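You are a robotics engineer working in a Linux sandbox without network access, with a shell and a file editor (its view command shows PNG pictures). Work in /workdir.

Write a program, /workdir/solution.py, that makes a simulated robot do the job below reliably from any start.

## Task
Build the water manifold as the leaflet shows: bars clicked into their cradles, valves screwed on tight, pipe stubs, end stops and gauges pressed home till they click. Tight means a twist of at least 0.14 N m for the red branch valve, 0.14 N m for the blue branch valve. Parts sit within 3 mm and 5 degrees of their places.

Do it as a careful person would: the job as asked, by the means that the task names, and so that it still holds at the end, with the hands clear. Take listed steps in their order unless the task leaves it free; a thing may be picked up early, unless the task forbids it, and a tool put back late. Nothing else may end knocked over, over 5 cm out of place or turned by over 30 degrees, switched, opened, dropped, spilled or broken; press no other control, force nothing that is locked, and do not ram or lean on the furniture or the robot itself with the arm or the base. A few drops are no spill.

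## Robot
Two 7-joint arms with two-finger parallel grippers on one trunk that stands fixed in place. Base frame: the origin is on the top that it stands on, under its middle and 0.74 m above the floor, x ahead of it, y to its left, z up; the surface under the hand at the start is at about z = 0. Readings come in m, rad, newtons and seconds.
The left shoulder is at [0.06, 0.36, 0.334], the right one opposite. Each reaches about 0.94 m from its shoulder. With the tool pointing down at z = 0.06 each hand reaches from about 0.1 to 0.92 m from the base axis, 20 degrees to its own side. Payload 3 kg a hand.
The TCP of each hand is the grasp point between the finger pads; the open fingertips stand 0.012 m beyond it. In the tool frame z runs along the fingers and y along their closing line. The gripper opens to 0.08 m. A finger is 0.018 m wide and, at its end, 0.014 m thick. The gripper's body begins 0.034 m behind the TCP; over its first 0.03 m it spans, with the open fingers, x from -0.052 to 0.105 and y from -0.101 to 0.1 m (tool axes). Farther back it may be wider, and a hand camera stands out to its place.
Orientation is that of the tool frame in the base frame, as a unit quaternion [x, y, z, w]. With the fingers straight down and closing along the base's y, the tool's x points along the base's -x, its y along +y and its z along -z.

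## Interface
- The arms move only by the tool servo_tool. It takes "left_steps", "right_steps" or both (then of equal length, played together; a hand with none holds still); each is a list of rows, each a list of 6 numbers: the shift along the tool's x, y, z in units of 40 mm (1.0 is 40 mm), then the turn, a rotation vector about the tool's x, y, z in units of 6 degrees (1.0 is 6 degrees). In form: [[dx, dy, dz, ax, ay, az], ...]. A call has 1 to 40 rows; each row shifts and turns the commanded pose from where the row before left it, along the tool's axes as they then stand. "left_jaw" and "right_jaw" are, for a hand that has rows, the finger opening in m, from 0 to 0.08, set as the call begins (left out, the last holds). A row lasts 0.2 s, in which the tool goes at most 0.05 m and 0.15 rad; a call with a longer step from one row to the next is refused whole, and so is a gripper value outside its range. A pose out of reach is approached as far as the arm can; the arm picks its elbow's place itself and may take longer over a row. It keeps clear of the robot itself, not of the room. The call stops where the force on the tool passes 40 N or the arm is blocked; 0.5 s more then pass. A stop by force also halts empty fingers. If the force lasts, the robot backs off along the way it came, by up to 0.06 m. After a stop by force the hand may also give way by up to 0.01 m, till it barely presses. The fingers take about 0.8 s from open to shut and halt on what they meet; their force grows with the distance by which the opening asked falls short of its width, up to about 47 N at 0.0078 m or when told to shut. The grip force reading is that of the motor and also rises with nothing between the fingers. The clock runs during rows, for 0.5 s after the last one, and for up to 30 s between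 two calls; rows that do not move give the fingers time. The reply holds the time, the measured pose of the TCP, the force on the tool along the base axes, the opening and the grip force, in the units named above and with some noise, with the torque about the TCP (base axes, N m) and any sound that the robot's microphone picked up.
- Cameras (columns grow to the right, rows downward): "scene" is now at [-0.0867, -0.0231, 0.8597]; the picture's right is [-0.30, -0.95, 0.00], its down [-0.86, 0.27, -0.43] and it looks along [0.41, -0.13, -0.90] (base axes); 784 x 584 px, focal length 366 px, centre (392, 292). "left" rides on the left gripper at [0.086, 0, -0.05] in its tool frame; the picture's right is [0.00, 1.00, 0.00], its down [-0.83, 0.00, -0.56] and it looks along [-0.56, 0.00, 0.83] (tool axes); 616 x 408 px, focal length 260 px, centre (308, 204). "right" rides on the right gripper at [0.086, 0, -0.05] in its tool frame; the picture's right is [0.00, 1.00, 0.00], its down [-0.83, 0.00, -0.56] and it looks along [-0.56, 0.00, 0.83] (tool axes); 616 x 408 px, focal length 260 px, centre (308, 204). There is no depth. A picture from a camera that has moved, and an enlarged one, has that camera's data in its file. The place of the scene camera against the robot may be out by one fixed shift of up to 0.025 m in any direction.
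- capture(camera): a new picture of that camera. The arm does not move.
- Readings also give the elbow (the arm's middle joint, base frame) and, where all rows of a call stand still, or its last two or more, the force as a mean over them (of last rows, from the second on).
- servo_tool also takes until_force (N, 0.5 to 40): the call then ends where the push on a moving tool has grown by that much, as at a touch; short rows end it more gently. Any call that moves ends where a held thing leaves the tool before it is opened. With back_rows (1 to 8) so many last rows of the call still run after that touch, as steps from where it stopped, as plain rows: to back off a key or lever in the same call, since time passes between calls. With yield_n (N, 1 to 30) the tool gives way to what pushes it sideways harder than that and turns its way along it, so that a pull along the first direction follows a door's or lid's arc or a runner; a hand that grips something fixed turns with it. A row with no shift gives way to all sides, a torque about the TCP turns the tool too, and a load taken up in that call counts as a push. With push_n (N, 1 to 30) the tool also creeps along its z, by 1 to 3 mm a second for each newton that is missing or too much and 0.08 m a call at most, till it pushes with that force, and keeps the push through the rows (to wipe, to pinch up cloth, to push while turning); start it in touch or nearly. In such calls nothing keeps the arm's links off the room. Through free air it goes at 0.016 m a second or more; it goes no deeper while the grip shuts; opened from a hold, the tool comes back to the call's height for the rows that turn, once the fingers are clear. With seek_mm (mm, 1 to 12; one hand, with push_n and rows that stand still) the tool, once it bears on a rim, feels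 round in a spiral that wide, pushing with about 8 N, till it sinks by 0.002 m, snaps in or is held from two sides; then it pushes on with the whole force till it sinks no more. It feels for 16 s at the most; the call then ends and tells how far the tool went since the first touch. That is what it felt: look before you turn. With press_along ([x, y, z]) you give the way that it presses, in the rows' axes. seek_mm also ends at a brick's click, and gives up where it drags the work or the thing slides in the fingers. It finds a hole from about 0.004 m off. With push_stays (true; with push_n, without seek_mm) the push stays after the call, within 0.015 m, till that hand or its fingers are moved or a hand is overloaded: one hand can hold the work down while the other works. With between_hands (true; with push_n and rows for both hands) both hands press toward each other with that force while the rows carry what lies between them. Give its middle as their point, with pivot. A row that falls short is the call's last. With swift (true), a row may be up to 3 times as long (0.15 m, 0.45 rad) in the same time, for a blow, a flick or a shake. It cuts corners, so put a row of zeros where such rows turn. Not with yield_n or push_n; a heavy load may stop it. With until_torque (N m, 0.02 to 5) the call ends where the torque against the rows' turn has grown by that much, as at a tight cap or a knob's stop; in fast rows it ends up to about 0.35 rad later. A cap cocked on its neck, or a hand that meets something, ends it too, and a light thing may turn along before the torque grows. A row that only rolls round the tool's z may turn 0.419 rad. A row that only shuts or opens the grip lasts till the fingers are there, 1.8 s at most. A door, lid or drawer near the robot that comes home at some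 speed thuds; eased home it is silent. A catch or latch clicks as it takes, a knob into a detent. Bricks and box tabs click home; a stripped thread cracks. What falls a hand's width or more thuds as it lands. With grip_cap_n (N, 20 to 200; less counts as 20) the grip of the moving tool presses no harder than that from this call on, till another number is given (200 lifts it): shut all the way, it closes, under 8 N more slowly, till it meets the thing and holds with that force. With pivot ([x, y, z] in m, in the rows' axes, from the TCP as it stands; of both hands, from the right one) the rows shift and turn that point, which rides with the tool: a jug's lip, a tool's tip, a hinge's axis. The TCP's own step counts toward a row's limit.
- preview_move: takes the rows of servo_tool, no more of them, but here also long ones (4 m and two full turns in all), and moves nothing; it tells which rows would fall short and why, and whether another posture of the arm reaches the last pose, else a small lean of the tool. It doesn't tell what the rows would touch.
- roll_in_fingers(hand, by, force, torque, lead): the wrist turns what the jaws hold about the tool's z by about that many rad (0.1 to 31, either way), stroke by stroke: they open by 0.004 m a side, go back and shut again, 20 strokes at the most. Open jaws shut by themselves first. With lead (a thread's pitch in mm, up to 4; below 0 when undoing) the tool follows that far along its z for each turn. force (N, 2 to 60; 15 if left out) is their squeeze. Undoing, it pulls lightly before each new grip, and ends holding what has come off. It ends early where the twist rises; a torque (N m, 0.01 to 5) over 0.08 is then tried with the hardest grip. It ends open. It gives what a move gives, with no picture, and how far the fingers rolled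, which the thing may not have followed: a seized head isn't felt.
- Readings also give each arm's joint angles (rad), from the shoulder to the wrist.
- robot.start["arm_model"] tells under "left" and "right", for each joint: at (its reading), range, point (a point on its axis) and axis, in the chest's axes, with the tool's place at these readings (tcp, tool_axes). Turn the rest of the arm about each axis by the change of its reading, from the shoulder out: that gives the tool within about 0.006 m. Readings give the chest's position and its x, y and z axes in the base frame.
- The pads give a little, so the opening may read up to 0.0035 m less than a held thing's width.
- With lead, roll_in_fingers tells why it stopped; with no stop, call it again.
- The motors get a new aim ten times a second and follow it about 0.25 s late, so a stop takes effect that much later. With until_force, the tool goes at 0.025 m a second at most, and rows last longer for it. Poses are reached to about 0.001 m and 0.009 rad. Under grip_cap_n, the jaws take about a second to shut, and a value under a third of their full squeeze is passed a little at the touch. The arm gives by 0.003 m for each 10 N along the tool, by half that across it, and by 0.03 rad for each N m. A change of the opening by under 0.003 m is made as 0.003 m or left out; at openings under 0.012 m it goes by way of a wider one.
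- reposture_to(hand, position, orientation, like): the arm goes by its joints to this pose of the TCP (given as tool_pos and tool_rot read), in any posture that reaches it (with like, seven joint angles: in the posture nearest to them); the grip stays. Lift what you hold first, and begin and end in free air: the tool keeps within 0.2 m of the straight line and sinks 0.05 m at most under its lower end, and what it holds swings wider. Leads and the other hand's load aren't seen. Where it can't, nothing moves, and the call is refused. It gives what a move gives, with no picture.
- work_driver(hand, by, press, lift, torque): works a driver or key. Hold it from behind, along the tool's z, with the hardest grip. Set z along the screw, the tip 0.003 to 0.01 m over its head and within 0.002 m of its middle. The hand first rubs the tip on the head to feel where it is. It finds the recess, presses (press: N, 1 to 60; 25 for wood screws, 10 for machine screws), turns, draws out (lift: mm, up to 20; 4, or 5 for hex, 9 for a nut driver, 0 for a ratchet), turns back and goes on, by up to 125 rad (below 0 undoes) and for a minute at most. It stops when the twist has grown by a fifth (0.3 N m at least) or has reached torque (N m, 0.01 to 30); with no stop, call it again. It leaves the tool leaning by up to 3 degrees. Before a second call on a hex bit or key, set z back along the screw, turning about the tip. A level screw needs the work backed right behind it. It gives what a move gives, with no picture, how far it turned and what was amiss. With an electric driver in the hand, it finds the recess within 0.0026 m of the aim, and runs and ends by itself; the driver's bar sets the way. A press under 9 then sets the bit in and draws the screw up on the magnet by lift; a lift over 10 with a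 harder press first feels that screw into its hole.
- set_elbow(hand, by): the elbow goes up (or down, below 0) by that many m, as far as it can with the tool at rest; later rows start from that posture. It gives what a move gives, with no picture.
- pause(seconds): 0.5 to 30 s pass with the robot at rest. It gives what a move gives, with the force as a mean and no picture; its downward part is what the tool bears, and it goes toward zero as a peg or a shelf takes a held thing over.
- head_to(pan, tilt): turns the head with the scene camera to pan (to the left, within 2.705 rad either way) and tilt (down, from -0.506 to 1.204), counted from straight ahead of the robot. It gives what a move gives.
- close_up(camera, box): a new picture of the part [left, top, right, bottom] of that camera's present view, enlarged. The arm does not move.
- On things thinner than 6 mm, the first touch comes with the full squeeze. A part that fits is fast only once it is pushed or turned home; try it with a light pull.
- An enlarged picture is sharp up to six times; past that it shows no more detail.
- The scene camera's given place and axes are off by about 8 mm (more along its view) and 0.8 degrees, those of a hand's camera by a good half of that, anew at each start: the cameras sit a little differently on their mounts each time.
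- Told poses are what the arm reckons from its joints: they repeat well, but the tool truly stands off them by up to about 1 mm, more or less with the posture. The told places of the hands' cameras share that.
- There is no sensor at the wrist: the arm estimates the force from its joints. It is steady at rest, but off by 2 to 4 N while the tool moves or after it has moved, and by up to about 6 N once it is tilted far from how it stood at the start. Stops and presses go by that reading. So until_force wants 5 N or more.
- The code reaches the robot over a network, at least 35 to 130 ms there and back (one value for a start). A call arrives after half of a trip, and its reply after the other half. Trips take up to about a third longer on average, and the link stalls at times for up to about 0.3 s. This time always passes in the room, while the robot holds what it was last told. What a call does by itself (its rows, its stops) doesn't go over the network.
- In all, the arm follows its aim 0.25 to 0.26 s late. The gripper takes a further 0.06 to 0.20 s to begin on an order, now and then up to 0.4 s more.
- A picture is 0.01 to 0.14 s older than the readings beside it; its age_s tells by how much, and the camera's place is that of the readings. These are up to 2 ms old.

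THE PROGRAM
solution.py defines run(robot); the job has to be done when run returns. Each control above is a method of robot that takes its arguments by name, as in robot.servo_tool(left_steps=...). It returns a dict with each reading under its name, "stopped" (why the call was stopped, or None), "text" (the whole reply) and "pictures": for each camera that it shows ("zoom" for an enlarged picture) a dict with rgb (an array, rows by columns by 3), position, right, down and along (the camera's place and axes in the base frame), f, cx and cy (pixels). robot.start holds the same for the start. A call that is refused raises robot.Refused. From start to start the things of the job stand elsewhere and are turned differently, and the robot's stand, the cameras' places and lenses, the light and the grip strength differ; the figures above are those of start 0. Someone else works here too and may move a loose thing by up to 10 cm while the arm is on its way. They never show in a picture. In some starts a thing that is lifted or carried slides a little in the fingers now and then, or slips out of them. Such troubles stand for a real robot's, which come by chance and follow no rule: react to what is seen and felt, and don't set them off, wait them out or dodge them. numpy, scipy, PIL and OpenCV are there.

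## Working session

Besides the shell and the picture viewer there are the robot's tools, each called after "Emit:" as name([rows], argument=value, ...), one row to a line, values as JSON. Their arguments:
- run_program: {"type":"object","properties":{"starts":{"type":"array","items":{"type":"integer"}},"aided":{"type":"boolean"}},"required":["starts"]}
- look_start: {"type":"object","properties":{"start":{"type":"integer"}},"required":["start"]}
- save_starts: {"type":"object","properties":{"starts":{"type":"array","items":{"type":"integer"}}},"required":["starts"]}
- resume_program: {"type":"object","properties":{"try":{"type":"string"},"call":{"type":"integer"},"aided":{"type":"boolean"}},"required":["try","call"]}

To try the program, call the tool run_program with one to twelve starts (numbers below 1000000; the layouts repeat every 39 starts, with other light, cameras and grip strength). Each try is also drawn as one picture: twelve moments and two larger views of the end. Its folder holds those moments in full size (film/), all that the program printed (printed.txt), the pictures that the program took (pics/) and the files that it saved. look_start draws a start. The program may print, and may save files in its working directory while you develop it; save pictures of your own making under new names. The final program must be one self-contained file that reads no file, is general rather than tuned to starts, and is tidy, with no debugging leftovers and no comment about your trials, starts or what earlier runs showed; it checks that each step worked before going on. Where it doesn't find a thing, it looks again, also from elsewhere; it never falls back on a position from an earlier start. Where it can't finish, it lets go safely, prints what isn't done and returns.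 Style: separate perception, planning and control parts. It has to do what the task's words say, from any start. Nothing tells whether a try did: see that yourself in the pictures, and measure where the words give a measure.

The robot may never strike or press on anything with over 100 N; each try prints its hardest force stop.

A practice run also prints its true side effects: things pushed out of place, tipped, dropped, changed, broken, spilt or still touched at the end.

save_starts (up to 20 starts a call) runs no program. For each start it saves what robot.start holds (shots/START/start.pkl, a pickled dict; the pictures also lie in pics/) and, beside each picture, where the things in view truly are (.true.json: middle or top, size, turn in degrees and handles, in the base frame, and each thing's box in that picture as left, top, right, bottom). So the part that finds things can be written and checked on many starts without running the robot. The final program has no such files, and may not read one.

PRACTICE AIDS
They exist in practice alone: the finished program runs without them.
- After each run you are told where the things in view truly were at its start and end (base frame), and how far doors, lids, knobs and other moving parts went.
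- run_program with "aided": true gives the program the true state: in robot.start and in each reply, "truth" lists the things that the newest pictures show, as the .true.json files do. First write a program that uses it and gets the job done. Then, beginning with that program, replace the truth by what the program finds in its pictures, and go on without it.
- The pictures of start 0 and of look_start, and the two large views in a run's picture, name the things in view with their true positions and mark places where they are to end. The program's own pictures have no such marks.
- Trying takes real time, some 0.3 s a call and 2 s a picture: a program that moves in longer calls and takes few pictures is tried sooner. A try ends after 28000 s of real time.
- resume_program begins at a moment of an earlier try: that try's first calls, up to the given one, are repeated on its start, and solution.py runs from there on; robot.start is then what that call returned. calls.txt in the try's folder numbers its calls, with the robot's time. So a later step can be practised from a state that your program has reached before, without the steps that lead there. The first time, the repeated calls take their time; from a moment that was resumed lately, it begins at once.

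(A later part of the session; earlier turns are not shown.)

```bash
cd /workdir; cat src/00_head.py src/10_solids.py src/12_parts.py src/20_view.py
```

```text
"""Builds the water manifold of the leaflet with a two-armed robot."""
import functools
import itertools
from collections import Counter
from dataclasses import dataclass, field

import cv2
import numpy as np
from scipy.spatial import ConvexHull, KDTree
from scipy.spatial.transform import Rotation

MM = 0.001
DEG = np.pi / 180
HANDS = ("left", "right")
EX, EY, EZ = np.eye(3)
ALL_ROUND = np.arange(24) * 15 * DEG


def other(hand):
    return HANDS[hand == "left"]


# ======================================================================================
# Geometry
# ======================================================================================

def without(things, thing):
    return [t for t in things if t is not thing]


def unit(v):
    v = np.asarray(v, float)
    return v / np.maximum(np.linalg.norm(v, axis=-1, keepdims=True), 1e-12)


def wrap(angle):
    return (angle + np.pi) % (2 * np.pi) - np.pi


def rot(axis, angle):
    """Rotation matrices about one unit axis, for one angle or an array of them."""
    k = np.array([[0, -axis[2], axis[1]], [axis[2], 0, -axis[0]], [-axis[1], axis[0], 0]])
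    a = np.asarray(angle, float)[..., None, None]
    return np.eye(3) + np.sin(a) * k + (1 - np.cos(a)) * (k @ k)


def frame(R=np.eye(3), p=(0, 0, 0)):
    """4 x 4 poses from rotations and positions."""
    R, p = np.asarray(R, float), np.asarray(p, float)
    T = np.zeros(np.broadcast_shapes(R.shape[:-2], p.shape[:-1]) + (4, 4))
    T[..., :3, :3], T[..., :3, 3], T[..., 3, 3] = R, p, 1
    return T


def shift(x=0.0, y=0.0, z=0.0):
    return frame(p=(x, y, z))


def spin(axis, angle, point=(0, 0, 0)):
    """Poses that turn about the line through a point."""
    R = rot(axis, angle)
    return frame(R, np.asarray(point, float) - R @ np.asarray(point, float))


def turn_onto(u, v):
    """The least turn that brings one direction onto another."""
    return spin(unit(np.cross(u, v)), np.arccos(np.clip(unit(u) @ unit(v), -1, 1)))


def twist(v):
    """The pose of a small step: three shifts and a rotation vector."""
    return frame(Rotation.from_rotvec(v[3:]).as_matrix(), v[:3])


def inverse(T):
    Rt = np.swapaxes(T[..., :3, :3], -1, -2)
    return frame(Rt, -(Rt @ T[..., :3, 3:])[..., 0])


def carry(T, points):
    """Points (n x 3, or a single one) moved by one pose or a stack of poses."""
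    points = np.asarray(points, float)
    if points.ndim == 1:
        return T[..., :3, :3] @ points + T[..., :3, 3]
    return points @ np.swapaxes(T[..., :3, :3], -1, -2) + T[..., None, :3, 3]


def rotvec(R):
    return Rotation.from_matrix(R).as_rotvec()


def gap(A, B):
    """Distance and angle between two poses."""
    return np.linalg.norm(A[:3, 3] - B[:3, 3]), np.linalg.norm(rotvec(A[:3, :3].T @ B[:3, :3]))


def between(A, B, n):
    """n poses on the straight way from A to B, the last being B."""
    s = np.arange(1, n + 1)[:, None] / n
    turn = Rotation.from_rotvec(s * rotvec(A[:3, :3].T @ B[:3, :3])).as_matrix()
    return frame(A[:3, :3] @ turn, A[:3, 3] + s * (B[:3, 3] - A[:3, 3]))


def within(points, area, margin=0.0):
    """Whether points lie over an area, given by two corners, and this far from its edge."""
    xy = np.asarray(points)[..., :2]
    return ((xy > np.add(area[0], margin)) & (xy < np.subtract(area[1], margin))).all(-1)


def heading(v):
    return np.arctan2(v[1], v[0])


def flat(angle):
    return np.array([np.cos(angle), np.sin(angle), 0.0])


def pointing_down(yaw):
    """Tool axes with the fingers straight down; the hand camera looks toward the yaw."""
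    return rot(EZ, yaw) @ np.diag([-1.0, 1.0, -1.0])


def raised(T, height):
    return shift(z=height) @ T


# ======================================================================================
# Shapes (built in mm, kept in m)
# ======================================================================================

BENCH, WOOD, BRASS, RED, BLUE, WHITE, GREY = range(7)
ANY = 7  # a surface whose colour tells nothing


class Solid:
    """A convex body of one colour."""

    def __init__(self, colour, corners):
        self.colour, self.corners = colour, np.asarray(corners, float) * MM
        hull = ConvexHull(self.corners)
        self.planes = np.unique(hull.equations.round(7) + 0.0, axis=0)
        self.faces = self.corners[hull.simplices]

    def surface(self, spacing):
        """Points all over the surface, those on the rims of the faces first."""
        rims, inside = [self.corners], []
        for face in self.faces:
            n = int(np.linalg.norm(face - np.roll(face, 1, 0), axis=1).max() / spacing) + 2
            i, j = np.triu_indices(n + 1)
            weights = np.c_[i, j - i, n - j] / n
            rims.append(weights[weights.min(1) == 0] @ face)
            inside.append(weights[weights.min(1) > 0] @ face)
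        return np.concatenate(rims + inside)


def box(colour, x, y, z, pose=np.eye(4)):
    return Solid(colour, carry(pose, list(itertools.product(x, y, z))))


def lathe(colour, profile, sides=24, pose=np.eye(4)):
    """A body of revolution about z from (radius, z) pairs."""
    a = np.arange(sides) * 2 * np.pi / sides
    rings = [np.stack([r * np.cos(a), r * np.sin(a), np.full(sides, z)], -1) for r, z in profile]
    return Solid(colour, carry(pose, np.concatenate(rings)))


def rod(colour, radius, z0, z1, sides=24, pose=np.eye(4)):
    return lathe(colour, [(radius, z0), (radius, z1)], sides, pose)


class Shape:
    """A set of solids that move together."""

    def __init__(self, solids, spacing=4 * MM):
        self.solids, self.spacing = solids, spacing
        self.colours = np.array([s.colour for s in solids])
        self.corners = np.concatenate([s.corners for s in solids])
        self.middle = (self.corners.min(0) + self.corners.max(0)) / 2
        self.radius = np.linalg.norm(self.corners - self.middle, axis=1).max()
        most = max(len(s.planes) for s in solids)
        self.planes = np.array([np.resize(s.planes, (most, 4)) for s in solids])

    def points(self):
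        """Evenly spread points of the surface."""
        points = np.concatenate([s.surface(self.spacing) for s in self.solids])
        return points[np.unique(np.floor(points / self.spacing), axis=0, return_index=True)[1]]

    def cores(self):
        """Points well inside the solids."""
        return np.concatenate([(s.corners[::1 + len(s.corners) // 12] + s.corners.mean(0)) / 2 for s in self.solids])

    def distance(self, points):
        """How far points in the shape's frame lie outside it; near its edges this errs low."""
        heights = self.planes[..., :3] @ points.T + self.planes[..., 3:]
        return heights.max(1).min(0)

    def hit(self, origin, rays):
        """Distance along each unit ray to each solid, inf where it misses."""
        slope = self.planes[..., :3] @ rays.T
        height = (self.planes[..., :3] @ origin + self.planes[..., 3])[..., None]
        t = -height / np.where(np.abs(slope) < 1e-9, 1e-9, slope)
        enter = np.where(slope < -1e-9, t, -np.inf).max(1)
        leave = np.where(slope < -1e-9, np.inf, t).min(1)
        return np.where((enter < leave) & (enter > 0), enter, np.inf).T


# ======================================================================================
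# The things of the job
# ======================================================================================

ROWS = {RED: -47.3 * MM, BLUE: 47.3 * MM}  # the bars' places across the board
BOARD_TOP, CRADLE_FLOOR = 12 * MM, 20 * MM
STUD_PITCH = 80 * MM
BAR_TOP, STUD_TOP, VALVE_TOP = 28 * MM, 40 * MM, 58 * MM
RACK_HOLES, RACK_FLOOR, RACK_TOP = (-60 * MM, 0.0, 60 * MM), 5 * MM, 25 * MM
LENGTHS = {"short stub": 70 * MM, "long stub": 100 * MM}
PARTS = Counter({("end stop", BRASS): 4, ("gauge", WHITE): 2, **{
    (kind, colour): count for colour in ROWS for kind, count in
    (("bar", 1), ("valve", 3), ("short stub", 2), ("long stub", 1))}})
ROUND = ("short stub", "long stub", "end stop", "gauge")
ON_SIDE = spin(EY, np.pi / 2)  # lays a thing's z along x


def board_shape():
    solids = [box(WOOD, (-88.3, 88.3), (-150, 150), (0, 12))]
    for (colour, x), end in itertools.product(ROWS.items(), (1, -1)):
        at = shift(x / MM)
        solids += [box(colour, (-19, 19), (end * 90.8, end * 120.4), (12, 19.5), at),
                   box(colour, (-19, 19), (end * 116, end * 120.4), (19.5, 30.3), at)]
        solids += [box(colour, (side * 14.8, side * 19), (end * 90.8, end * 116), (19.5, 35), at) for side in (1, -1)]
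    return Shape(solids, 5 * MM)


def bar_shape(colour):
    ends = (-115, -50.3, -30.3, 30.3, 50.3, 115)
    solids = [box(colour if k % 2 else BRASS, ends[k:k + 2], (-14, 14), (0, 27.5)) for k in range(5)]
    return Shape(solids + [rod(BRASS, 10, 27.5, 40, 16, shift(x)) for x in (-80, 0, 80)])


def valve_shape(colour):
    """The lever stands out along x."""
    return Shape([rod(BRASS, 16.17, 0, 14, 6), rod(BRASS, 12.9, 14, 39), rod(BRASS, 12, 39, 53.3),
                  rod(colour, 12.6, 53.3, 58), rod(BRASS, 9.6, 57, 58.1),
                  rod(BRASS, 4.2, 12, 18, 8, shift(z=28) @ ON_SIDE),
                  Solid(colour, [(x, y * (5 - cut), 28 + z * (15.3 - cut)) for x, cut in
                                 ((18, 1.2), (19.3, 0), (22.9, 0), (24.2, 1.2)) for y in (1, -1) for z in (1, -1)])])


def leaflet_shape():
    """The card, which faces -x, and the room that its easel takes."""
    card = box(WHITE, (0, 1), (-214, 214), (0, 306), shift(z=2) @ spin(EY, 30 * DEG))
    easel = Solid(ANY, [(x, y, z) for x, z in ((2, 0), (155, 265), (170, 0)) for y in (-212, 212)])
    return Shape([card, easel], 8 * MM)


def arm_foot_shape():
    """The fixed foot of an arm with the column above it, a little larger than it is."""
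    plate = [(x, side * y, z) for x, y in ((78, 20), (60, 55), (10, 83), (-60, 100), (-160, 66))
             for side in (1, -1) for z in (0, 25)]
    hood = lathe(ANY, [(74, 0), (74, 60), (64, 145)], 16).corners / MM
    return Shape([Solid(ANY, np.r_[plate, hood, [(-130, 55, 115), (-130, -55, 115)]]), rod(ANY, 63, 145, 250, 16)], 7 * MM)


def mast_shape():
    """The post of the scene camera, with room for its head."""
    return Shape([rod(ANY, 54, 0, 70, 12), box(ANY, (-170, 40), (-40, 40), (70, 700)),
                  box(ANY, (-200, 40), (-130, 130), (700, 960))], 12 * MM)


@functools.cache
def shape_of(kind, colour):
    if kind in LENGTHS:
        return Shape([rod(colour, 8, 0, LENGTHS[kind] / MM)], 3 * MM)
    return {"board": board_shape,
            "leaflet": leaflet_shape,
            "arm foot": arm_foot_shape,
            "mast": mast_shape,
            "clutter": lambda: Shape([box(ANY, (-60, 840), (-950, 950), (105, 110))], 25 * MM),
            "back of the bench": lambda: Shape([Solid(ANY, [(x, y, z) for y in (-620, 620) for x, z in
                                                            ((500, 110), (590, 275), (840, 275))])], 25 * MM),
            "bar": lambda: bar_shape(colour),
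            "valve": lambda: valve_shape(colour),
            "rack": lambda: Shape([box(WOOD, (-85.3, 85.3), (-22.8, 22.8), (0, 24.5))]),
            "end stop": lambda: Shape([rod(ANY, 12.4, 0, 3.5), lathe(BRASS, [(12.3, 3.5), (12.4, 22.5), (10.2, 25)])]),
            "gauge": lambda: Shape([rod(ANY, 12.4, 0, 3.5), rod(BRASS, 12.2, 3.5, 25), rod(ANY, 20.9, 25, 39),
                                    rod(WHITE, 20.5, 39, 40)])}[kind]()


@dataclass
class Rest:
    """A way to rest on the bench, with the range of its distinct turns and a step through them."""
    pose: np.ndarray
    turns: float
    step: float


@functools.cache
def rest_poses(kind):
    def resting(turn, turns=2 * np.pi, step=15 * DEG):
        shape = shape_of(kind, RED)
        x, y, _ = carry(turn, shape.middle)
        return Rest(shift(-x, -y, -carry(turn, shape.corners)[:, 2].min()) @ turn, turns, step)
    upright, over = np.eye(4), spin(EX, np.pi)
    if kind == "bar":
        return [resting(upright, np.pi, 4 * DEG), resting(spin(EX, np.pi / 2), step=4 * DEG)]
    if kind == "valve":
        return [resting(upright, step=30 * DEG), resting(over, step=30 * DEG)] + [
            resting(ON_SIDE @ spin(EZ, roll * DEG)) for roll in (90, -90, 150, -150)]
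    if kind in LENGTHS:
        return [resting(ON_SIDE, np.pi, 8 * DEG), resting(upright, DEG)]
    if kind in ("end stop", "gauge"):
        tilt = spin(EY, -19 * DEG if kind == "gauge" else 0)
        return [resting(upright, DEG), resting(over, DEG), resting(tilt @ ON_SIDE, step=20 * DEG)]
    return [resting(upright, np.pi, 5 * DEG) if kind == "rack" else resting(upright, step=6 * DEG)]


@dataclass(eq=False)
class Thing:
    """Something in the room, with its pose in the base frame."""
    kind: str
    colour: int
    pose: np.ndarray
    shape: Shape = None

    def __post_init__(self):
        self.shape = self.shape or shape_of(self.kind, self.colour)

    def __str__(self):
        return {RED: "red ", BLUE: "blue "}.get(self.colour, "") + self.kind

    @property
    def middle(self):
        return carry(self.pose, self.shape.middle)

    @property
    def axis(self):
        return self.pose[:3, 2]

    @property
    def points(self):
        return carry(self.pose, self.shape.points)

    @property
    def racked(self):
        return self.kind in LENGTHS and self.axis[2] > 0.9 and self.pose[2, 3] > RACK_FLOOR / 2


@functools.cache
def hand_shape(opening_mm):
    """The gripper in the tool's frame: two fingers, body, box and camera."""
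    solids = []
    for side in (1, -1):
        def finger(outline):
            return Solid(ANY, [(x * half, side * (opening_mm / 2 + y), z) for half, y, z in outline for x in (1, -1)])
        solids += [finger([(9, y, z) for y in (0, 14.3) for z in (-6, 12)]),
                   finger([(9.5, 4, -6), (9.5, 15.5, -2), (10.5, 26.5, -20), (10.5, 26.5, -34), (10.5, 9, -34)])]
    return Shape(solids + [box(ANY, (-21, 21), (-104, 104), (-112, -34)), box(ANY, (-53, -21), (-17, 17), (-82, -44)),
                           box(ANY, (21, 80), (-6, 6), (-100, -68)),
                           box(ANY, (-13, 13), (-15, 15), (-13, 13), shift(93, 0, -66) @ spin(EY, -34 * DEG))])


# ======================================================================================
# Perception: pictures
# ======================================================================================

def soft(x):
    return np.clip(0.5 + x, 0, 1)


def chroma(rgb):
    """Log ratios of red and blue to green, and the smoothed picture."""
    smooth = cv2.GaussianBlur(rgb.astype(np.float32), (0, 0), 0.8)
    log = np.log(smooth + 6)
    return log[..., 0] - log[..., 1], log[..., 2] - log[..., 1], smooth


def colour_cast(pictures):
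    """How much greener than usual a camera shows the bench top."""
    found = []
    for picture in pictures:
        r, b, _ = chroma(picture["rgb"])
        green = -r - 0.6 * b
        found.append(green[(green > 0.085) & (r < 0.0) & (np.abs(b + 0.08) < 0.15)])
    found = np.concatenate(found)
    return float(np.median(found)) - 0.155 if len(found) > 2000 else 0.0


def classify(rgb, cast):
    """The share of each colour class in each pixel; glare may be brass as well as wood."""
    r, b, smooth = chroma(rgb)
    r, b, level = r + 0.6 * cast, b + 0.66 * cast, smooth.mean(-1) + 6
    glare = soft((smooth[..., :2].min(-1) - 228) / 20)
    share = np.zeros((7,) + r.shape, np.float32)
    rest = np.ones_like(r)
    for colour, evidence in ((RED, (r + 0.3 * b - 0.32) / 0.16), (BLUE, (b - 0.5 * r - 0.36) / 0.2),
                             (BRASS, (0.5 * r - b - 0.45 * np.maximum(r, 0) - 0.43) / 0.1),
                             (BENCH, (-r - 0.6 * b - 0.07 - 0.4 * glare) / 0.06), (WOOD, (r - b - 0.2) / 0.1)):
        share[colour] = rest * soft(evidence)
        rest = rest - share[colour]
    share[BRASS] += glare * share[WOOD]
    small = [cv2.resize(m, None, fx=0.125, fy=0.125, interpolation=cv2.INTER_AREA)
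             for m in (share[BENCH] * level, share[BENCH])]
    lit, weight = (cv2.GaussianBlur(m, (0, 0), len(m) / 8) + 0.02 * m.mean() for m in small)
    bench = cv2.resize((lit + 0.01) / (weight + 1e-4), r.shape[::-1])
    share[WHITE] = rest * np.maximum(soft((level / bench - 1.2) / 0.4), glare)
    share[GREY] = rest - share[WHITE]
    return share


class View:
    """A picture with its camera; `mount` corrects the camera's told pose."""

    def __init__(self, picture, mount=np.eye(4), cast=0.0):
        axes = np.array([picture["right"], picture["down"], picture["along"]]).T
        self.told = frame(Rotation.from_matrix(axes).as_matrix(), picture["position"])
        self.pose = self.told @ mount
        self.f, self.centre = picture["f"], np.array([picture["cx"], picture["cy"]]) - 0.5
        self.rgb = picture["rgb"]
        self.share = (255 * classify(self.rgb, cast)).clip(0, 255).round().astype(np.uint8)
        self.size = np.array(self.rgb.shape[1::-1])
        self.screen = np.full(self.rgb.shape[:2], np.inf, np.float32)

    @property
    def eye(self):
        return self.pose[:3, 3]

    def local(self, points):
        return (np.asarray(points) - self.eye) @ self.pose[:3, :3]

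    def project(self, points):
        p = self.local(points)
        return p[..., :2] / np.maximum(p[..., 2:], 0.005) * self.f + self.centre

    def rays(self, pixels):
        xy = (np.asarray(pixels) - self.centre) / self.f
        return unit(np.concatenate([xy, np.ones_like(xy[..., :1])], -1) @ self.pose[:3, :3].T)

    def contains(self, pixels, border=0):
        return ((pixels >= border) & (pixels <= self.size - 1 - border)).all(-1)

    def mask_robot(self, fingers, balls):
        """Notes where the hand's own fingers and other parts of the robot hide the room."""
        self.screen[:] = np.inf
        depths = self.local(balls[:, :3])[:, 2]
        for k in np.argsort(-depths):
            if depths[k] > balls[k, 3] + 0.02:
                cv2.circle(self.screen, self.project(balls[k, :3]).astype(int).tolist(),
                           int(balls[k, 3] * self.f / depths[k]), float(np.linalg.norm(balls[k, :3] - self.eye)), -1)
        for corners in fingers:
            ring = cv2.convexHull(self.project(corners).astype(np.int32))
            cv2.fillConvexPoly(self.screen, ring, 0.0)
            cv2.polylines(self.screen, [ring], True, 0.0, int(0.03 * self.f))

    def shows(self, points, border=0):
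        """Whether points lie in the picture with nothing of the robot before them."""
        pixels = self.project(points)
        u, v = np.moveaxis(np.clip(pixels.round(), 0, self.size - 1).astype(int), -1, 0)
        return self.contains(pixels, border) & (self.screen[v, u] > np.linalg.norm(points - self.eye, axis=-1))

    def steep(self, points):
        """Whether the camera looks down on points steeply enough to tell where they lie."""
        return unit(self.eye - points)[..., 2] > 0.4

    def sample(self, pixels):
        """Colour shares at an array (n x m x 2) of pixel places."""
        where = np.ascontiguousarray(pixels, np.float32)
        return np.stack([cv2.remap(layer, where, None, cv2.INTER_LINEAR, borderMode=cv2.BORDER_REPLICATE)
                         for layer in self.share], -1) / np.float32(255)

    def trace(self, pixels, things):
        """What each pixel meets first: distance, index of the thing (-1: none), solid, colour."""
        rays = self.rays(pixels)
        depth = np.full(len(rays), np.inf)
        owner, solid = np.full((2, len(rays)), -1)
        colour = np.full(len(rays), BENCH)
        for k, thing in enumerate(things):
            to_middle = thing.middle - self.eye
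            near = np.flatnonzero(to_middle @ to_middle - (rays @ to_middle) ** 2 < thing.shape.radius ** 2)
            if len(near):
                t = thing.shape.hit(carry(inverse(thing.pose), self.eye), rays[near] @ thing.pose[:3, :3])
                first = t.min(1) < depth[near]
                near, t = near[first], t[first]
                depth[near], owner[near], solid[near] = t.min(1), k, t.argmin(1)
                colour[near] = thing.shape.colours[solid[near]]
        return depth, owner, solid, colour
```

```bash
cd /workdir; cat src/24_fit.py src/26_find.py src/30_scene.py
```

```text
# ======================================================================================
# Perception: fitting shapes to the colour edges of pictures
# ======================================================================================

FROM_AFAR = np.array([12, 8, 5, 3, 1.5, 0.8]) * MM  # how far off borders are sought, round by round


def outline(view, thing, others, count=260):
    """Visible colour borders of a thing: points, their normals in the picture, inner colours."""
    starts, ends, solids = [], [], []
    for k, solid in enumerate(thing.shape.solids):
        corners = carry(thing.pose, solid.corners)
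        if solid.colour != ANY and view.local(corners)[:, 2].min() > 0.01:
            ring = corners[cv2.convexHull(view.project(corners).astype(np.float32), returnPoints=False)[:, 0]]
            starts.append(ring), ends.append(np.roll(ring, -1, 0)), solids.append(np.full(len(ring), k))
    if not starts:
        return np.zeros((0, 3)), np.zeros((0, 2)), np.zeros(0, int)
    starts, ends, solids = np.concatenate(starts), np.concatenate(ends), np.concatenate(solids)
    step = view.project(ends) - view.project(starts)
    length = np.linalg.norm(step, axis=1) + 1e-9
    total = np.cumsum(length)
    along = np.arange(1, total[-1], max(total[-1] / (2 * count), 2.0))
    edge = np.searchsorted(total, along)
    points = ends[edge] - (ends - starts)[edge] * ((total[edge] - along) / length[edge])[:, None]
    normals = unit(step[edge, ::-1] * [1, -1])
    pixels = view.project(points)
    keep = view.shows(points, 4)
    points, normals, pixels, solids = points[keep], normals[keep], pixels[keep], solids[edge][keep]
    things = [thing] + [o for o in others if o is not thing]
    n = len(points)
    depth, owner, solid, colour = view.trace(
        np.concatenate([pixels - 0.7 * normals, pixels + 0.7 * normals, pixels + 3 * normals]), things)
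    inner, outer, beyond = colour[:n], colour[n:2 * n], colour[2 * n:]
    covered = (owner[n:2 * n] > 0) & (depth[n:2 * n] < depth[:n] - 2 * MM)
    keep = (owner[:n] == 0) & (solid[:n] == solids) & (inner != outer) & (inner != beyond) & ~covered
    return points[keep], normals[keep], inner[keep]


def edge_offsets(view, points, normals, inner, reach):
    """How far along its normal each border really lies (pixels), and how clear it is (0..1)."""
    span = max(reach * view.f / np.median(view.local(points)[:, 2]), 3.0)
    steps = np.linspace(-1.25 * span, 1.25 * span, 2 * int(min(1.25 * span, 30) + 1) + 1)
    profile = view.sample(view.project(points)[:, None] + steps[:, None] * normals[:, None])
    profile = np.take_along_axis(profile, inner[:, None, None], 2)[..., 0]
    fall = profile[:, :-1] - profile[:, 1:]
    places = (steps[:-1] + steps[1:]) / 2
    wide = cv2.boxFilter(fall, -1, (5, 1), normalize=False, borderType=cv2.BORDER_CONSTANT)
    best = (wide * (1 - 0.5 * (places / span) ** 2)).argmax(1)
    window = np.maximum(fall, 0) * (np.abs(np.arange(len(places)) - best[:, None]) <= 3) + 1e-9
    return (window * places).sum(1) / window.sum(1), wide[np.arange(len(best)), best].clip(0, 1)


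def edge_terms(view, thing, others, reach):
    """Least-squares terms of a thing's borders: misfit (m), weight, and its slope in a base twist."""
    points, normals, inner = outline(view, thing, others)
    if len(points) < 6:
        return np.zeros(0), np.zeros(0), np.zeros((0, 6))
    offsets, clear = edge_offsets(view, points, normals, inner, reach)
    p = view.local(points)
    misfit = offsets * p[:, 2] / view.f
    across = np.c_[normals, -(normals * p[:, :2]).sum(1) / p[:, 2]] @ view.pose[:3, :3].T
    scale = max(0.35 * reach, 0.8 * np.median(p[:, 2]) / view.f)
    weight = soft((clear - 0.4) / 0.4) / (1 + (misfit / scale) ** 2) ** 2
    return misfit, weight, np.c_[across, np.cross(points, across)]


def twist_basis(anchor):
    """Matrix that turns a twist in the anchor's frame into a twist in the base frame."""
    R, p = anchor[:3, :3], anchor[:3, 3]
    return np.block([[R, np.cross(p, R.T).T], [np.zeros((3, 3)), R]])


def fit(thing, views, others, anchor, spread, reaches=(6 * MM, 3 * MM, 1.5 * MM, 0.8 * MM)):
    """Moves a thing till its borders lie on those of the pictures; gives the share that does.

    `spread` tells how far it is expected to shift along and turn about the anchor's axes.
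    """
    start, spread = thing.pose, np.r_[spread, 0.4 * MM]  # the last unknown lets all borders swell alike
    state, support = np.zeros(7), 0.0
    for reach in reaches:
        for _ in range(2):
            terms = [edge_terms(view, thing, others, reach) for view in views]
            misfit, weight, slope = (np.concatenate(t) for t in zip(*terms))
            if len(misfit) < 6:
                return 0.0
            basis = twist_basis(anchor @ frame(p=state[:3]))
            J = np.c_[slope @ basis, np.ones(len(misfit))] * spread
            w = weight / (0.25 * reach) ** 2 * min(1.0, 40 / len(misfit))
            scaled = np.divide(state, spread, out=np.zeros(7), where=spread > 0)
            state += spread * np.linalg.solve(J.T @ (J * w[:, None]) + np.eye(7), J.T @ (w * (misfit - state[6])) - scaled)
            thing.pose = anchor @ twist(state[:6]) @ inverse(anchor) @ start
            support = float((weight > 0.03).mean())
    return support


def fit_on_bench(thing, views, others, reaches=(6 * MM, 3 * MM, 1.5 * MM)):
    """Fits a thing that can only slide and turn on a level surface."""
    round_ = thing.kind in ROUND and abs(thing.axis[2]) > 0.99
    spread = (0.01, 0.01, 0, 0, 0, 0 if round_ else 0.2)
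    return fit(thing, views, others, frame(p=thing.middle), spread, reaches)


def fit_freely(thing, views, others):
    """Fits a thing that may lie anyhow to views from several sides."""
    return fit(thing, views, others, frame(p=thing.middle), (0.01, 0.01, 0.01, 0.3, 0.3, 0.3), FROM_AFAR)


def fit_in_hand(thing, tool, width, views, others):
    """Fits a held thing, which may have slid or turned between the pads; gives the share of borders found."""
    closing = tool[:3, 1]
    along = unit(np.cross(np.cross(closing, thing.axis if abs(thing.axis @ closing) < 0.7 else tool[:3, 2]), closing))
    anchor = frame(np.c_[np.cross(closing, along), closing, along], tool[:3, 3])
    swivels = thing.kind == "valve" or (thing.kind == "bar" and width < BAR_TOP - 4 * MM)
    roll, start = 0.15 if swivels else 0.01 * (thing.kind == "bar"), thing.pose
    best = fit(thing, views, others, anchor, (2 * MM, 1 * MM, 0.2 * MM, 0.002, 0.004, roll))
    for turn in np.array([0, 15, -15] if swivels else [0]) * DEG:
        slipped = Thing(thing.kind, thing.colour, spin(along, turn, tool[:3, 3]) @ start)
        support = fit(slipped, views, others, anchor, (4 * MM, 1 * MM, 5 * MM, 0.01, 0.15, roll), FROM_AFAR)
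        if support > best + 0.05:
            thing.pose, best = slipped.pose, support
    return best


def calibrate(views, board, others):
    """The correction of a hand camera's mount that makes its views agree on the board."""
    spread = np.array([6 * MM] * 3 + [0.01] * 3 + [0.02, 0.02, 0.5 * MM, 0.001, 0.001, 0.05])
    start, state = board.pose, np.zeros(12)
    for reach in np.repeat((12 * MM, 6 * MM, 3 * MM, 1.5 * MM, 1 * MM), 2):
        H, g = np.eye(12), -state / spread
        for view in views:
            view.pose = view.told @ twist(state[:6])
            misfit, weight, slope = edge_terms(view, board, others, reach)
            J = np.c_[-slope @ twist_basis(view.pose), slope @ twist_basis(board.pose)] * spread
            w = weight / (0.25 * reach) ** 2 * 40 / max(len(misfit), 40)
            H, g = H + J.T @ (J * w[:, None]), g + J.T @ (w * misfit)
        state = state + spread * np.linalg.solve(H, g)
        board.pose = start @ twist(state[6:])
    return twist(state[:6])


# How well a seen colour (column) bears out an expected one (row).
LIKENESS = np.array([[1, -1, -1, -1, -1, -1, 0],
                     [-1, 1, 0, 0, 0, 0, 0],
                     [-1, 0, 1, -0.7, -1, -0.3, -0.2],
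                     [-1, 0, -0.7, 1, -1, -0.5, -0.3],
                     [-1, -1, -1, -1, 1, -0.5, -0.3],
                     [-1, -1, -1, -1, -1, 1, 0.2],
                     [0, 0, 0, 0, 0, 0, 0],
                     [0, 0, 0, 0, 0, 0, 0]], np.float32)
TELLING = np.array([0, 1, 1, 2.5, 2.5, 1, 0, 0], np.float32)  # the weight of each colour


def agreement(thing, views, others):
    """How well the pictures bear a thing out (-1..1), and how much of it they show (m2, share)."""
    things = [thing] + [o for o in others if o is not thing]
    score = area = shown = 0.0
    for view in views:
        corners = carry(thing.pose, thing.shape.corners)
        if view.local(corners)[:, 2].min() < 0.01:
            continue
        pixels = view.project(corners)
        low, high = pixels.min(0), pixels.max(0)
        step = np.sqrt(np.prod(high - low) / 900)
        grid = np.stack(np.meshgrid(*(np.arange(a, b, step) for a, b in zip(low, high))), -1).reshape(-1, 2)
        depth, _, _, colour = view.trace(grid, [thing])
        on = TELLING[colour] > 0
        grid, depth, colour = grid[on], depth[on], colour[on]
        seen = view.shows(view.eye + view.rays(grid) * depth[:, None]) & (view.trace(grid, things)[1] == 0)
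        if seen.any():
            weight = (TELLING[colour] * (step * depth / view.f) ** 2)[seen]
            likeness = (view.sample(grid[None, seen])[0] * LIKENESS[colour[seen]]).sum(1).clip(-1, 1)
            score, area, shown = score + weight @ likeness, area + weight.sum(), max(shown, seen.mean())
    return score / max(area, 1e-9), area, shown


# ======================================================================================
# Perception: finding things
# ======================================================================================

class Sheet:
    """A view laid flat on a level just above the bench, for matching stencils of the parts."""
    CELL, LEVEL, PAD = 2 * MM, 0.02, 130

    def __init__(self, view, area, known, see_through=False):
        self.eye, self.origin = view.eye, np.asarray(area[0]) - self.PAD * self.CELL
        x, y = np.meshgrid(*(np.arange(a, b, self.CELL) for a, b in zip(*area)))
        points = np.stack([x, y, np.full_like(x, self.LEVEL)], -1)
        share = view.sample(view.project(points)) * (view.shows(points) & view.steep(points))[..., None]
        self.share = np.pad(share, ((self.PAD, self.PAD), (self.PAD, self.PAD), (0, 0)))
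        for thing in known:
            self.blank(thing, see_through and thing.kind != "leaflet")

    def cells(self, points):
        """Where points appear on the sheet."""
        ray = points - self.eye
        on_level = self.eye + ray * (self.LEVEL - self.eye[2]) / np.minimum(ray[..., 2:], -0.01)
        return (on_level[..., :2] - self.origin) / self.CELL

    def blank(self, thing, own_colours=False):
        """Wipes a thing off the sheet, or only the colours that it may show itself."""
        shown = {WOOD: [], BRASS: [BRASS, WHITE], RED: [RED, BRASS], BLUE: [BLUE, WHITE]} if own_colours else {}
        for solid in thing.shape.solids:
            ring = cv2.convexHull(self.cells(carry(thing.pose, solid.corners)).round().astype(np.int32))
            mask = np.zeros(self.share.shape[:2], np.uint8)
            cv2.fillConvexPoly(mask, ring, 1)
            cv2.polylines(mask, [ring], True, 1, 2)
            self.share[mask > 0] *= ~np.isin(range(7), shown.get(solid.colour, range(7)))

    def stencil(self, shape, pose, colours):
        """Weights for each colour, with a rim that should not show it, and the corner cell."""
        corners = [carry(pose, s.corners) for s in shape.solids]
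        cells = [self.cells(c) for c in corners]
        low = np.concatenate(cells).min(0).astype(int) - 4
        size = np.concatenate(cells).max(0).astype(int) + 5 - low
        label = np.zeros(size[::-1] * 2, np.uint8)
        for k in np.argsort([-np.linalg.norm(c.mean(0) - self.eye) for c in corners]):
            ring = cv2.convexHull((cells[k] - low + 0.25).astype(np.float32) * 2)
            cv2.fillConvexPoly(label, (ring * 16).astype(np.int32), int(shape.colours[k]), shift=4)
        rim = cv2.dilate(label, np.ones((11, 11))).astype(bool) & ~cv2.dilate(label, np.ones((3, 3))).astype(bool)
        weights = np.stack([TELLING[c] * (label == c) - 0.6 / len(colours) * rim for c in colours], -1)
        return cv2.resize(weights.astype(np.float32), size.tolist(), interpolation=cv2.INTER_AREA), low

    def matches(self, kind, colour, rests, low, high):
        """For each way of resting, the best place with the middle between two cells: (gain, thing, rest)."""
        shape = shape_of(kind, colour)
        colours = [c for c in set(shape.colours) if TELLING[c] > 0]
        middle = (low + high) // 2
        place = self.origin + middle * self.CELL
        x0, y0 = np.maximum(low - self.PAD, 0)
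        evidence = (self.share[y0:high[1] + self.PAD, x0:high[0] + self.PAD] @ LIKENESS[colours].T).clip(-1, 1)
        found = []
        for rest in rests:
            best = (0.0, None, rest)
            for yaw in np.arange(0, rest.turns - 1e-6, rest.step):
                pose = shift(*place) @ spin(EZ, yaw) @ rest.pose
                weights, corner = self.stencil(shape, pose, colours)
                x, y = corner + low - middle - (x0, y0)
                width, height = weights.shape[1::-1] + high - low
                window = evidence[max(y, 0):y + height, max(x, 0):x + width]
                if window.shape[:2] == (height, width):
                    _, score, _, at = cv2.minMaxLoc(cv2.matchTemplate(window, weights, cv2.TM_CCORR))
                    gain = score - 0.35 * np.abs(weights).sum()
                    if gain > best[0]:
                        best = (gain, Thing(kind, colour, shift(*(at + low - middle) * self.CELL) @ pose), rest)
            if best[1]:
                found.append(best)
        return found

    def blobs(self, colours):
        """Patches of these colours: first cell, last cell, and the area of each colour (m2)."""
        mask = (self.share[..., colours].sum(-1) > 0.5).astype(np.uint8)
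        mask = cv2.morphologyEx(mask, cv2.MORPH_CLOSE, np.ones((3, 3)))
        count, labels, stats, _ = cv2.connectedComponentsWithStats(cv2.morphologyEx(mask, cv2.MORPH_OPEN, np.ones((3, 3))))
        for k in range(1, count):
            x, y, w, h, cells = stats[k]
            if cells >= 40:
                inside = cv2.dilate((labels[y - 3:y + h + 3, x - 3:x + w + 3] == k).astype(np.uint8), np.ones((7, 7)))
                areas = self.share[y - 3:y + h + 3, x - 3:x + w + 3][inside > 0].sum(0) * self.CELL ** 2
                yield np.array([x, y]), np.array([x + w, y + h]), areas

    def guesses(self, kinds):
        """Explains the sheet's coloured patches by things of these kinds: lists of rivals, the best first."""
        colours = list({c for kind in kinds for c in shape_of(*kind).colours if TELLING[c] > 0})
        found, tried = [], set()
        for _ in range(5):
            for low, high, areas in [b for b in self.blobs(colours) if (*b[0], *b[1]) not in tried]:
                matches = sorted((m for kind, colour in kinds if could_be(kind, colour, areas)
                                  for m in self.matches(kind, colour, rest_poses(kind), low, high)), key=lambda m: -m[0])
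                if not matches:
                    tried.add((*low, *high))
                    continue
                rivals = []
                for gain, thing, rest in matches[:4]:
                    if (high - low).max() * self.CELL > 2 * thing.shape.radius + 0.04:
                        cell = ((thing.middle[:2] - self.origin) / self.CELL).astype(int)
                        closer = self.matches(thing.kind, thing.colour, [rest], cell - 8, cell + 8)
                        thing = closer[0][1] if closer else thing
                    rivals += [thing] * int(gain > 0.55 * matches[0][0])
                found.append(rivals)
                self.blank(rivals[0])
        return found


def could_be(kind, colour, areas):
    """Whether a patch holds enough of the colours that a kind of thing must show (mm2)."""
    needs = {"board": {WOOD: 15000}, "rack": {WOOD: 2000}, "bar": {BRASS: 2000, colour: 300},
             "valve": {BRASS: 250, colour: 50}, "end stop": {BRASS: 200}, "gauge": {}}.get(kind, {colour: 400})
    if kind == "gauge" and areas[WHITE] < 300 * MM ** 2:
        needs = {BRASS: 200}
    return all(areas[c] > a * MM ** 2 for c, a in needs.items())


def overlap(a, b):
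    """Whether two things would take up the same room; a stub may stand in a rack."""
    if np.linalg.norm(a.middle - b.middle) > a.shape.radius + b.shape.radius:
        return False
    if "rack" in (a.kind, b.kind) and (a.racked or b.racked):
        return False
    points = np.r_[a.shape.points, a.shape.cores]
    return b.shape.distance(carry(inverse(b.pose) @ a.pose, points)).min() < -4.5 * MM


def merit(thing, views, others, least):
    """How much of the pictures a thing explains; 0 unless one of them bears it out this well."""
    ratings = [agreement(thing, [view], others) for view in views]
    if max(score * (shown > 0.3) for score, _, shown in ratings) < least:
        return 0.0
    if min(score * (shown > 0.7) for score, _, shown in ratings) < -0.5:
        return 0.0
    odd = thing.axis[2] < -0.5 or (thing.kind in ROUND and thing.axis[2] < 0.9)
    return (0.8 if odd else 1.0) * sum((score - 0.2) * size for score, size, _ in ratings)


def choose(rated, known):
    """The best of some rated things that have room beside each other and the known ones."""
    found = []
    for gain, thing in sorted(rated, key=lambda r: -r[0]):
        if gain > 0 and not any(overlap(thing, o) for o in known + found):
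            found.append(thing)
    return found


def discover(views, kinds, known, area, former=()):
    """The things of some kinds (with their colours) beside the known ones; former ones may stay."""
    rated = []
    for thing in former:
        fit_on_bench(thing, views, known + list(former))
        rated.append((1.08 * merit(thing, views, known + list(former), 0.25), thing))
    for view in views:
        guesses = Sheet(view, area, known).guesses(kinds)
        for thing in itertools.chain(*guesses):
            others = known + [rivals[0] for rivals in guesses if not overlap(rivals[0], thing)]
            support = fit_on_bench(thing, [view], others)
            if support > (0.5 if thing.kind == "gauge" else 0.25) and within(thing.middle, area, 0.01):
                rated.append((merit(thing, views, others, 0.55), thing))
    return choose(rated, known)


def find_stray(kind, colour, views, known, area):
    """A part that has fallen onto other things, and may lie at any height and slope; None if there is none."""
    def fitness(thing):
        score, size, _ = agreement(thing, views, known)
        return (score - 0.2) * size
    starts, rated = [], []
    for view in views:
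        for guess in itertools.chain(*Sheet(view, area, known, see_through=True).guesses([(kind, colour)])):
            ray = (view.eye - guess.middle) / (view.eye - guess.middle)[2]
            raised_guesses = [Thing(kind, colour, shift(*height * ray) @ guess.pose) for height in np.arange(0, 0.1, 0.012)]
            starts.append(max(((fitness(t), t) for t in raised_guesses), key=lambda r: r[0]))
    for _, start in sorted(starts, key=lambda r: -r[0])[:6]:
        across = unit(np.cross(start.pose[:3, 0] if kind == "bar" else start.axis, EZ) + 1e-6 * EX)
        for slope in np.array([0, 1, -1]) * (10 if kind == "bar" else 35) * DEG:
            thing = Thing(kind, colour, spin(across, slope, start.middle) @ start.pose)
            support = fit_freely(thing, views, known)
            if support > 0.3 and thing.points[:, 2].min() > -4 * MM:
                rated.append((support * merit(thing, views, known, 0.5), thing))
    return next(iter(choose(rated, known)), None)


def at_rest(kind, pose, floor):
    """The pose in which a thing comes to rest on a level floor, let go just above it."""
    def tilt(rest):
        up = rest.pose[2, :3]
        return np.arccos(np.clip(up @ pose[2, :3], -1, 1)) if kind not in ROUND else abs(np.arccos(up[2]) - np.arccos(pose[2, 2].clip(-1, 1)))
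    shape, rest = shape_of(kind, RED), min(rest_poses(kind), key=tilt)
    middle = carry(pose, shape.middle)
    along = np.argmin(np.abs(rest.pose[2, :3])) if abs(rest.pose[2, 2]) > 0.9 else 2
    yaw = heading(pose[:3, along]) - heading(rest.pose[:3, along])
    return shift(*middle[:2], floor) @ spin(EZ, yaw) @ rest.pose


def stubs_in(rack, views, known, former):
    """The stubs that stand in a rack's holes, besides the known ones."""
    rated = []
    for x, kind, colour in itertools.product(RACK_HOLES, LENGTHS, ROWS):
        stub = Thing(kind, colour, rack.pose @ shift(x, 0, RACK_FLOOR))
        same = next((f for f in former if (f.kind, f.colour) == (kind, colour) and overlap(f, stub)), None)
        others = known + [f for f in former if not overlap(f, stub)]
        if same:
            same.pose = stub.pose
        rated.append((1.1 * merit(same, views, others, 0.25), same) if same else (merit(stub, views, others, 0.5), stub))
    return choose(rated, known)


def find_leaflet(views, board):
    """The leaflet behind the board: the pose in which its card's rim parts pale from coloured."""
    corners = shape_of("leaflet", WHITE).solids[0].corners[[0, 2, 3, 1]]
    share = np.linspace(0.02, 0.98, 16)[:, None, None]
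    rim = corners + share * (np.roll(corners, -1, 0) - corners)
    inward = unit(np.roll(corners, -2, 0) - np.roll(corners, -1, 0))
    best = np.array([board.pose[0, 3] + 0.24, board.pose[1, 3], 0.0])
    for step, counts in ((0.016, (9, 13, 8)), (0.006, (3, 3, 3)), (0.003, (3, 3, 3))):
        tries = best + step * np.array(list(itertools.product(*(range(-n, n + 1) for n in counts)))) * (1, 1, 3)
        poses = frame(rot(EZ, tries[:, 2]), tries * (1, 1, 0))
        inner, outer = (carry(poses, (rim + side * step * inward).reshape(-1, 3)) for side in (1, -1))
        score = np.zeros(len(tries))
        for view in views:
            pale = [view.sample(view.project(p)) @ np.array([0, 0, 0, 0, 0, 1, 0.7]) for p in (inner, outer)]
            score += ((pale[0] - pale[1]) * (view.shows(inner) & view.shows(outer))).sum(1)
        best = tries[score.argmax()]
    return Thing("leaflet", WHITE, poses[score.argmax()]) if score.max() > 8 else None


# ======================================================================================
# Perception: what is known of the room
# ======================================================================================

class Camera:
    """A hand camera: its place on the tool, and what has been learnt of its mount and colours."""

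    def __init__(self, picture, tool):
        self.on_tool = inverse(tool) @ View(picture).told
        self.mount, self.cast = np.eye(4), 0.0

    def view(self, shot):
        view = View(shot.picture, self.mount, self.cast)
        fingers = hand_shape(round(shot.opening / MM)).solids[:4]
        view.mask_robot([carry(view.told @ inverse(self.on_tool), f.corners) for f in fingers], shot.balls)
        return view

    def overhead(self, place, yaws):
        """Tool poses that hold the camera at a place, looking straight down."""
        return frame(rot(EZ, yaws) @ np.diag([1.0, -1.0, -1.0]), place) @ inverse(self.on_tool)


@dataclass
class Shot:
    """A picture, with the opening of its hand and the balls that cover the arms."""
    picture: dict
    opening: float
    balls: np.ndarray


class Scene:
    """The things in the room: fixed ones, loose ones, and those mounted on the board."""

    def __init__(self, feet):
        self.fixed = [Thing("mast", ANY, np.eye(4))] + [Thing("arm foot", ANY, frame(p=foot)) for foot in feet]
        self.unseen = [Thing(kind, ANY, np.eye(4)) for kind in ("clutter", "back of the bench")]
        self.board, self.loose, self.mounted = None, [], []
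        self.bench = np.array([(-0.06, -0.42), (0.8, 0.42)])

    @property
    def things(self):
        return self.fixed + self.mounted + self.loose

    def set_board(self, board):
        self.board = board
        self.fixed.append(board)
        self.bench = board.pose[:2, 3] + np.array([(-0.375, -0.675), (0.515, 0.675)])

    def area(self, middle, reach):
        """The part of the bench round a place, or all of it."""
        return self.bench if middle is None else np.clip(middle[:2] + np.array([[-reach], [reach]]), *self.bench)

    def update(self, views, middle=None, reach=0.0, held=()):
        """Brings the loose things, or those round one place, up to date with new pictures."""
        def known():
            return self.things + list(held)

        def in_sight(thing):
            usable = [view for view in views if view.steep(thing.middle)]
            return within(thing.middle, self.area(middle, reach)) and agreement(thing, usable, known())[2] > 0.4
        former = list(filter(in_sight, self.loose))
        self.loose = [t for t in self.loose if t not in former]
        racks, stubs = [t for t in former if t.kind == "rack"], [t for t in former if t.racked]
        area = self.area(middle, reach + 0.12)
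        self.loose += discover(views, [("rack", WOOD)], known() + stubs, area, racks)
        for rack in [t for t in self.loose if t.kind == "rack"]:
            self.loose += stubs_in(rack, views, known(), stubs)
        self.loose += discover(views, list(PARTS), known(), area, [t for t in former if t not in racks + stubs])

    def confirm(self, thing, views):
        """Fits one loose thing to new pictures, and tells whether they bear it out."""
        fit_on_bench(thing, views, self.things)
        return merit(thing, views, self.things, 0.25) > 0

    def add_strays(self, views, middle=None, reach=0.0):
        """Seeks the missing parts on top of the other things."""
        for kind, colour in self.missing():
            stray = find_stray(kind, colour, views, self.things, self.area(middle, reach))
            self.loose += [stray] if stray else []

    def missing(self):
        return PARTS - Counter((t.kind, t.colour) for t in self.things)

    def on_board(self, thing):
        return self.board.shape.distance(carry(inverse(self.board.pose), [(*thing.middle[:2], BOARD_TOP / 2)]))[0] < 0
```

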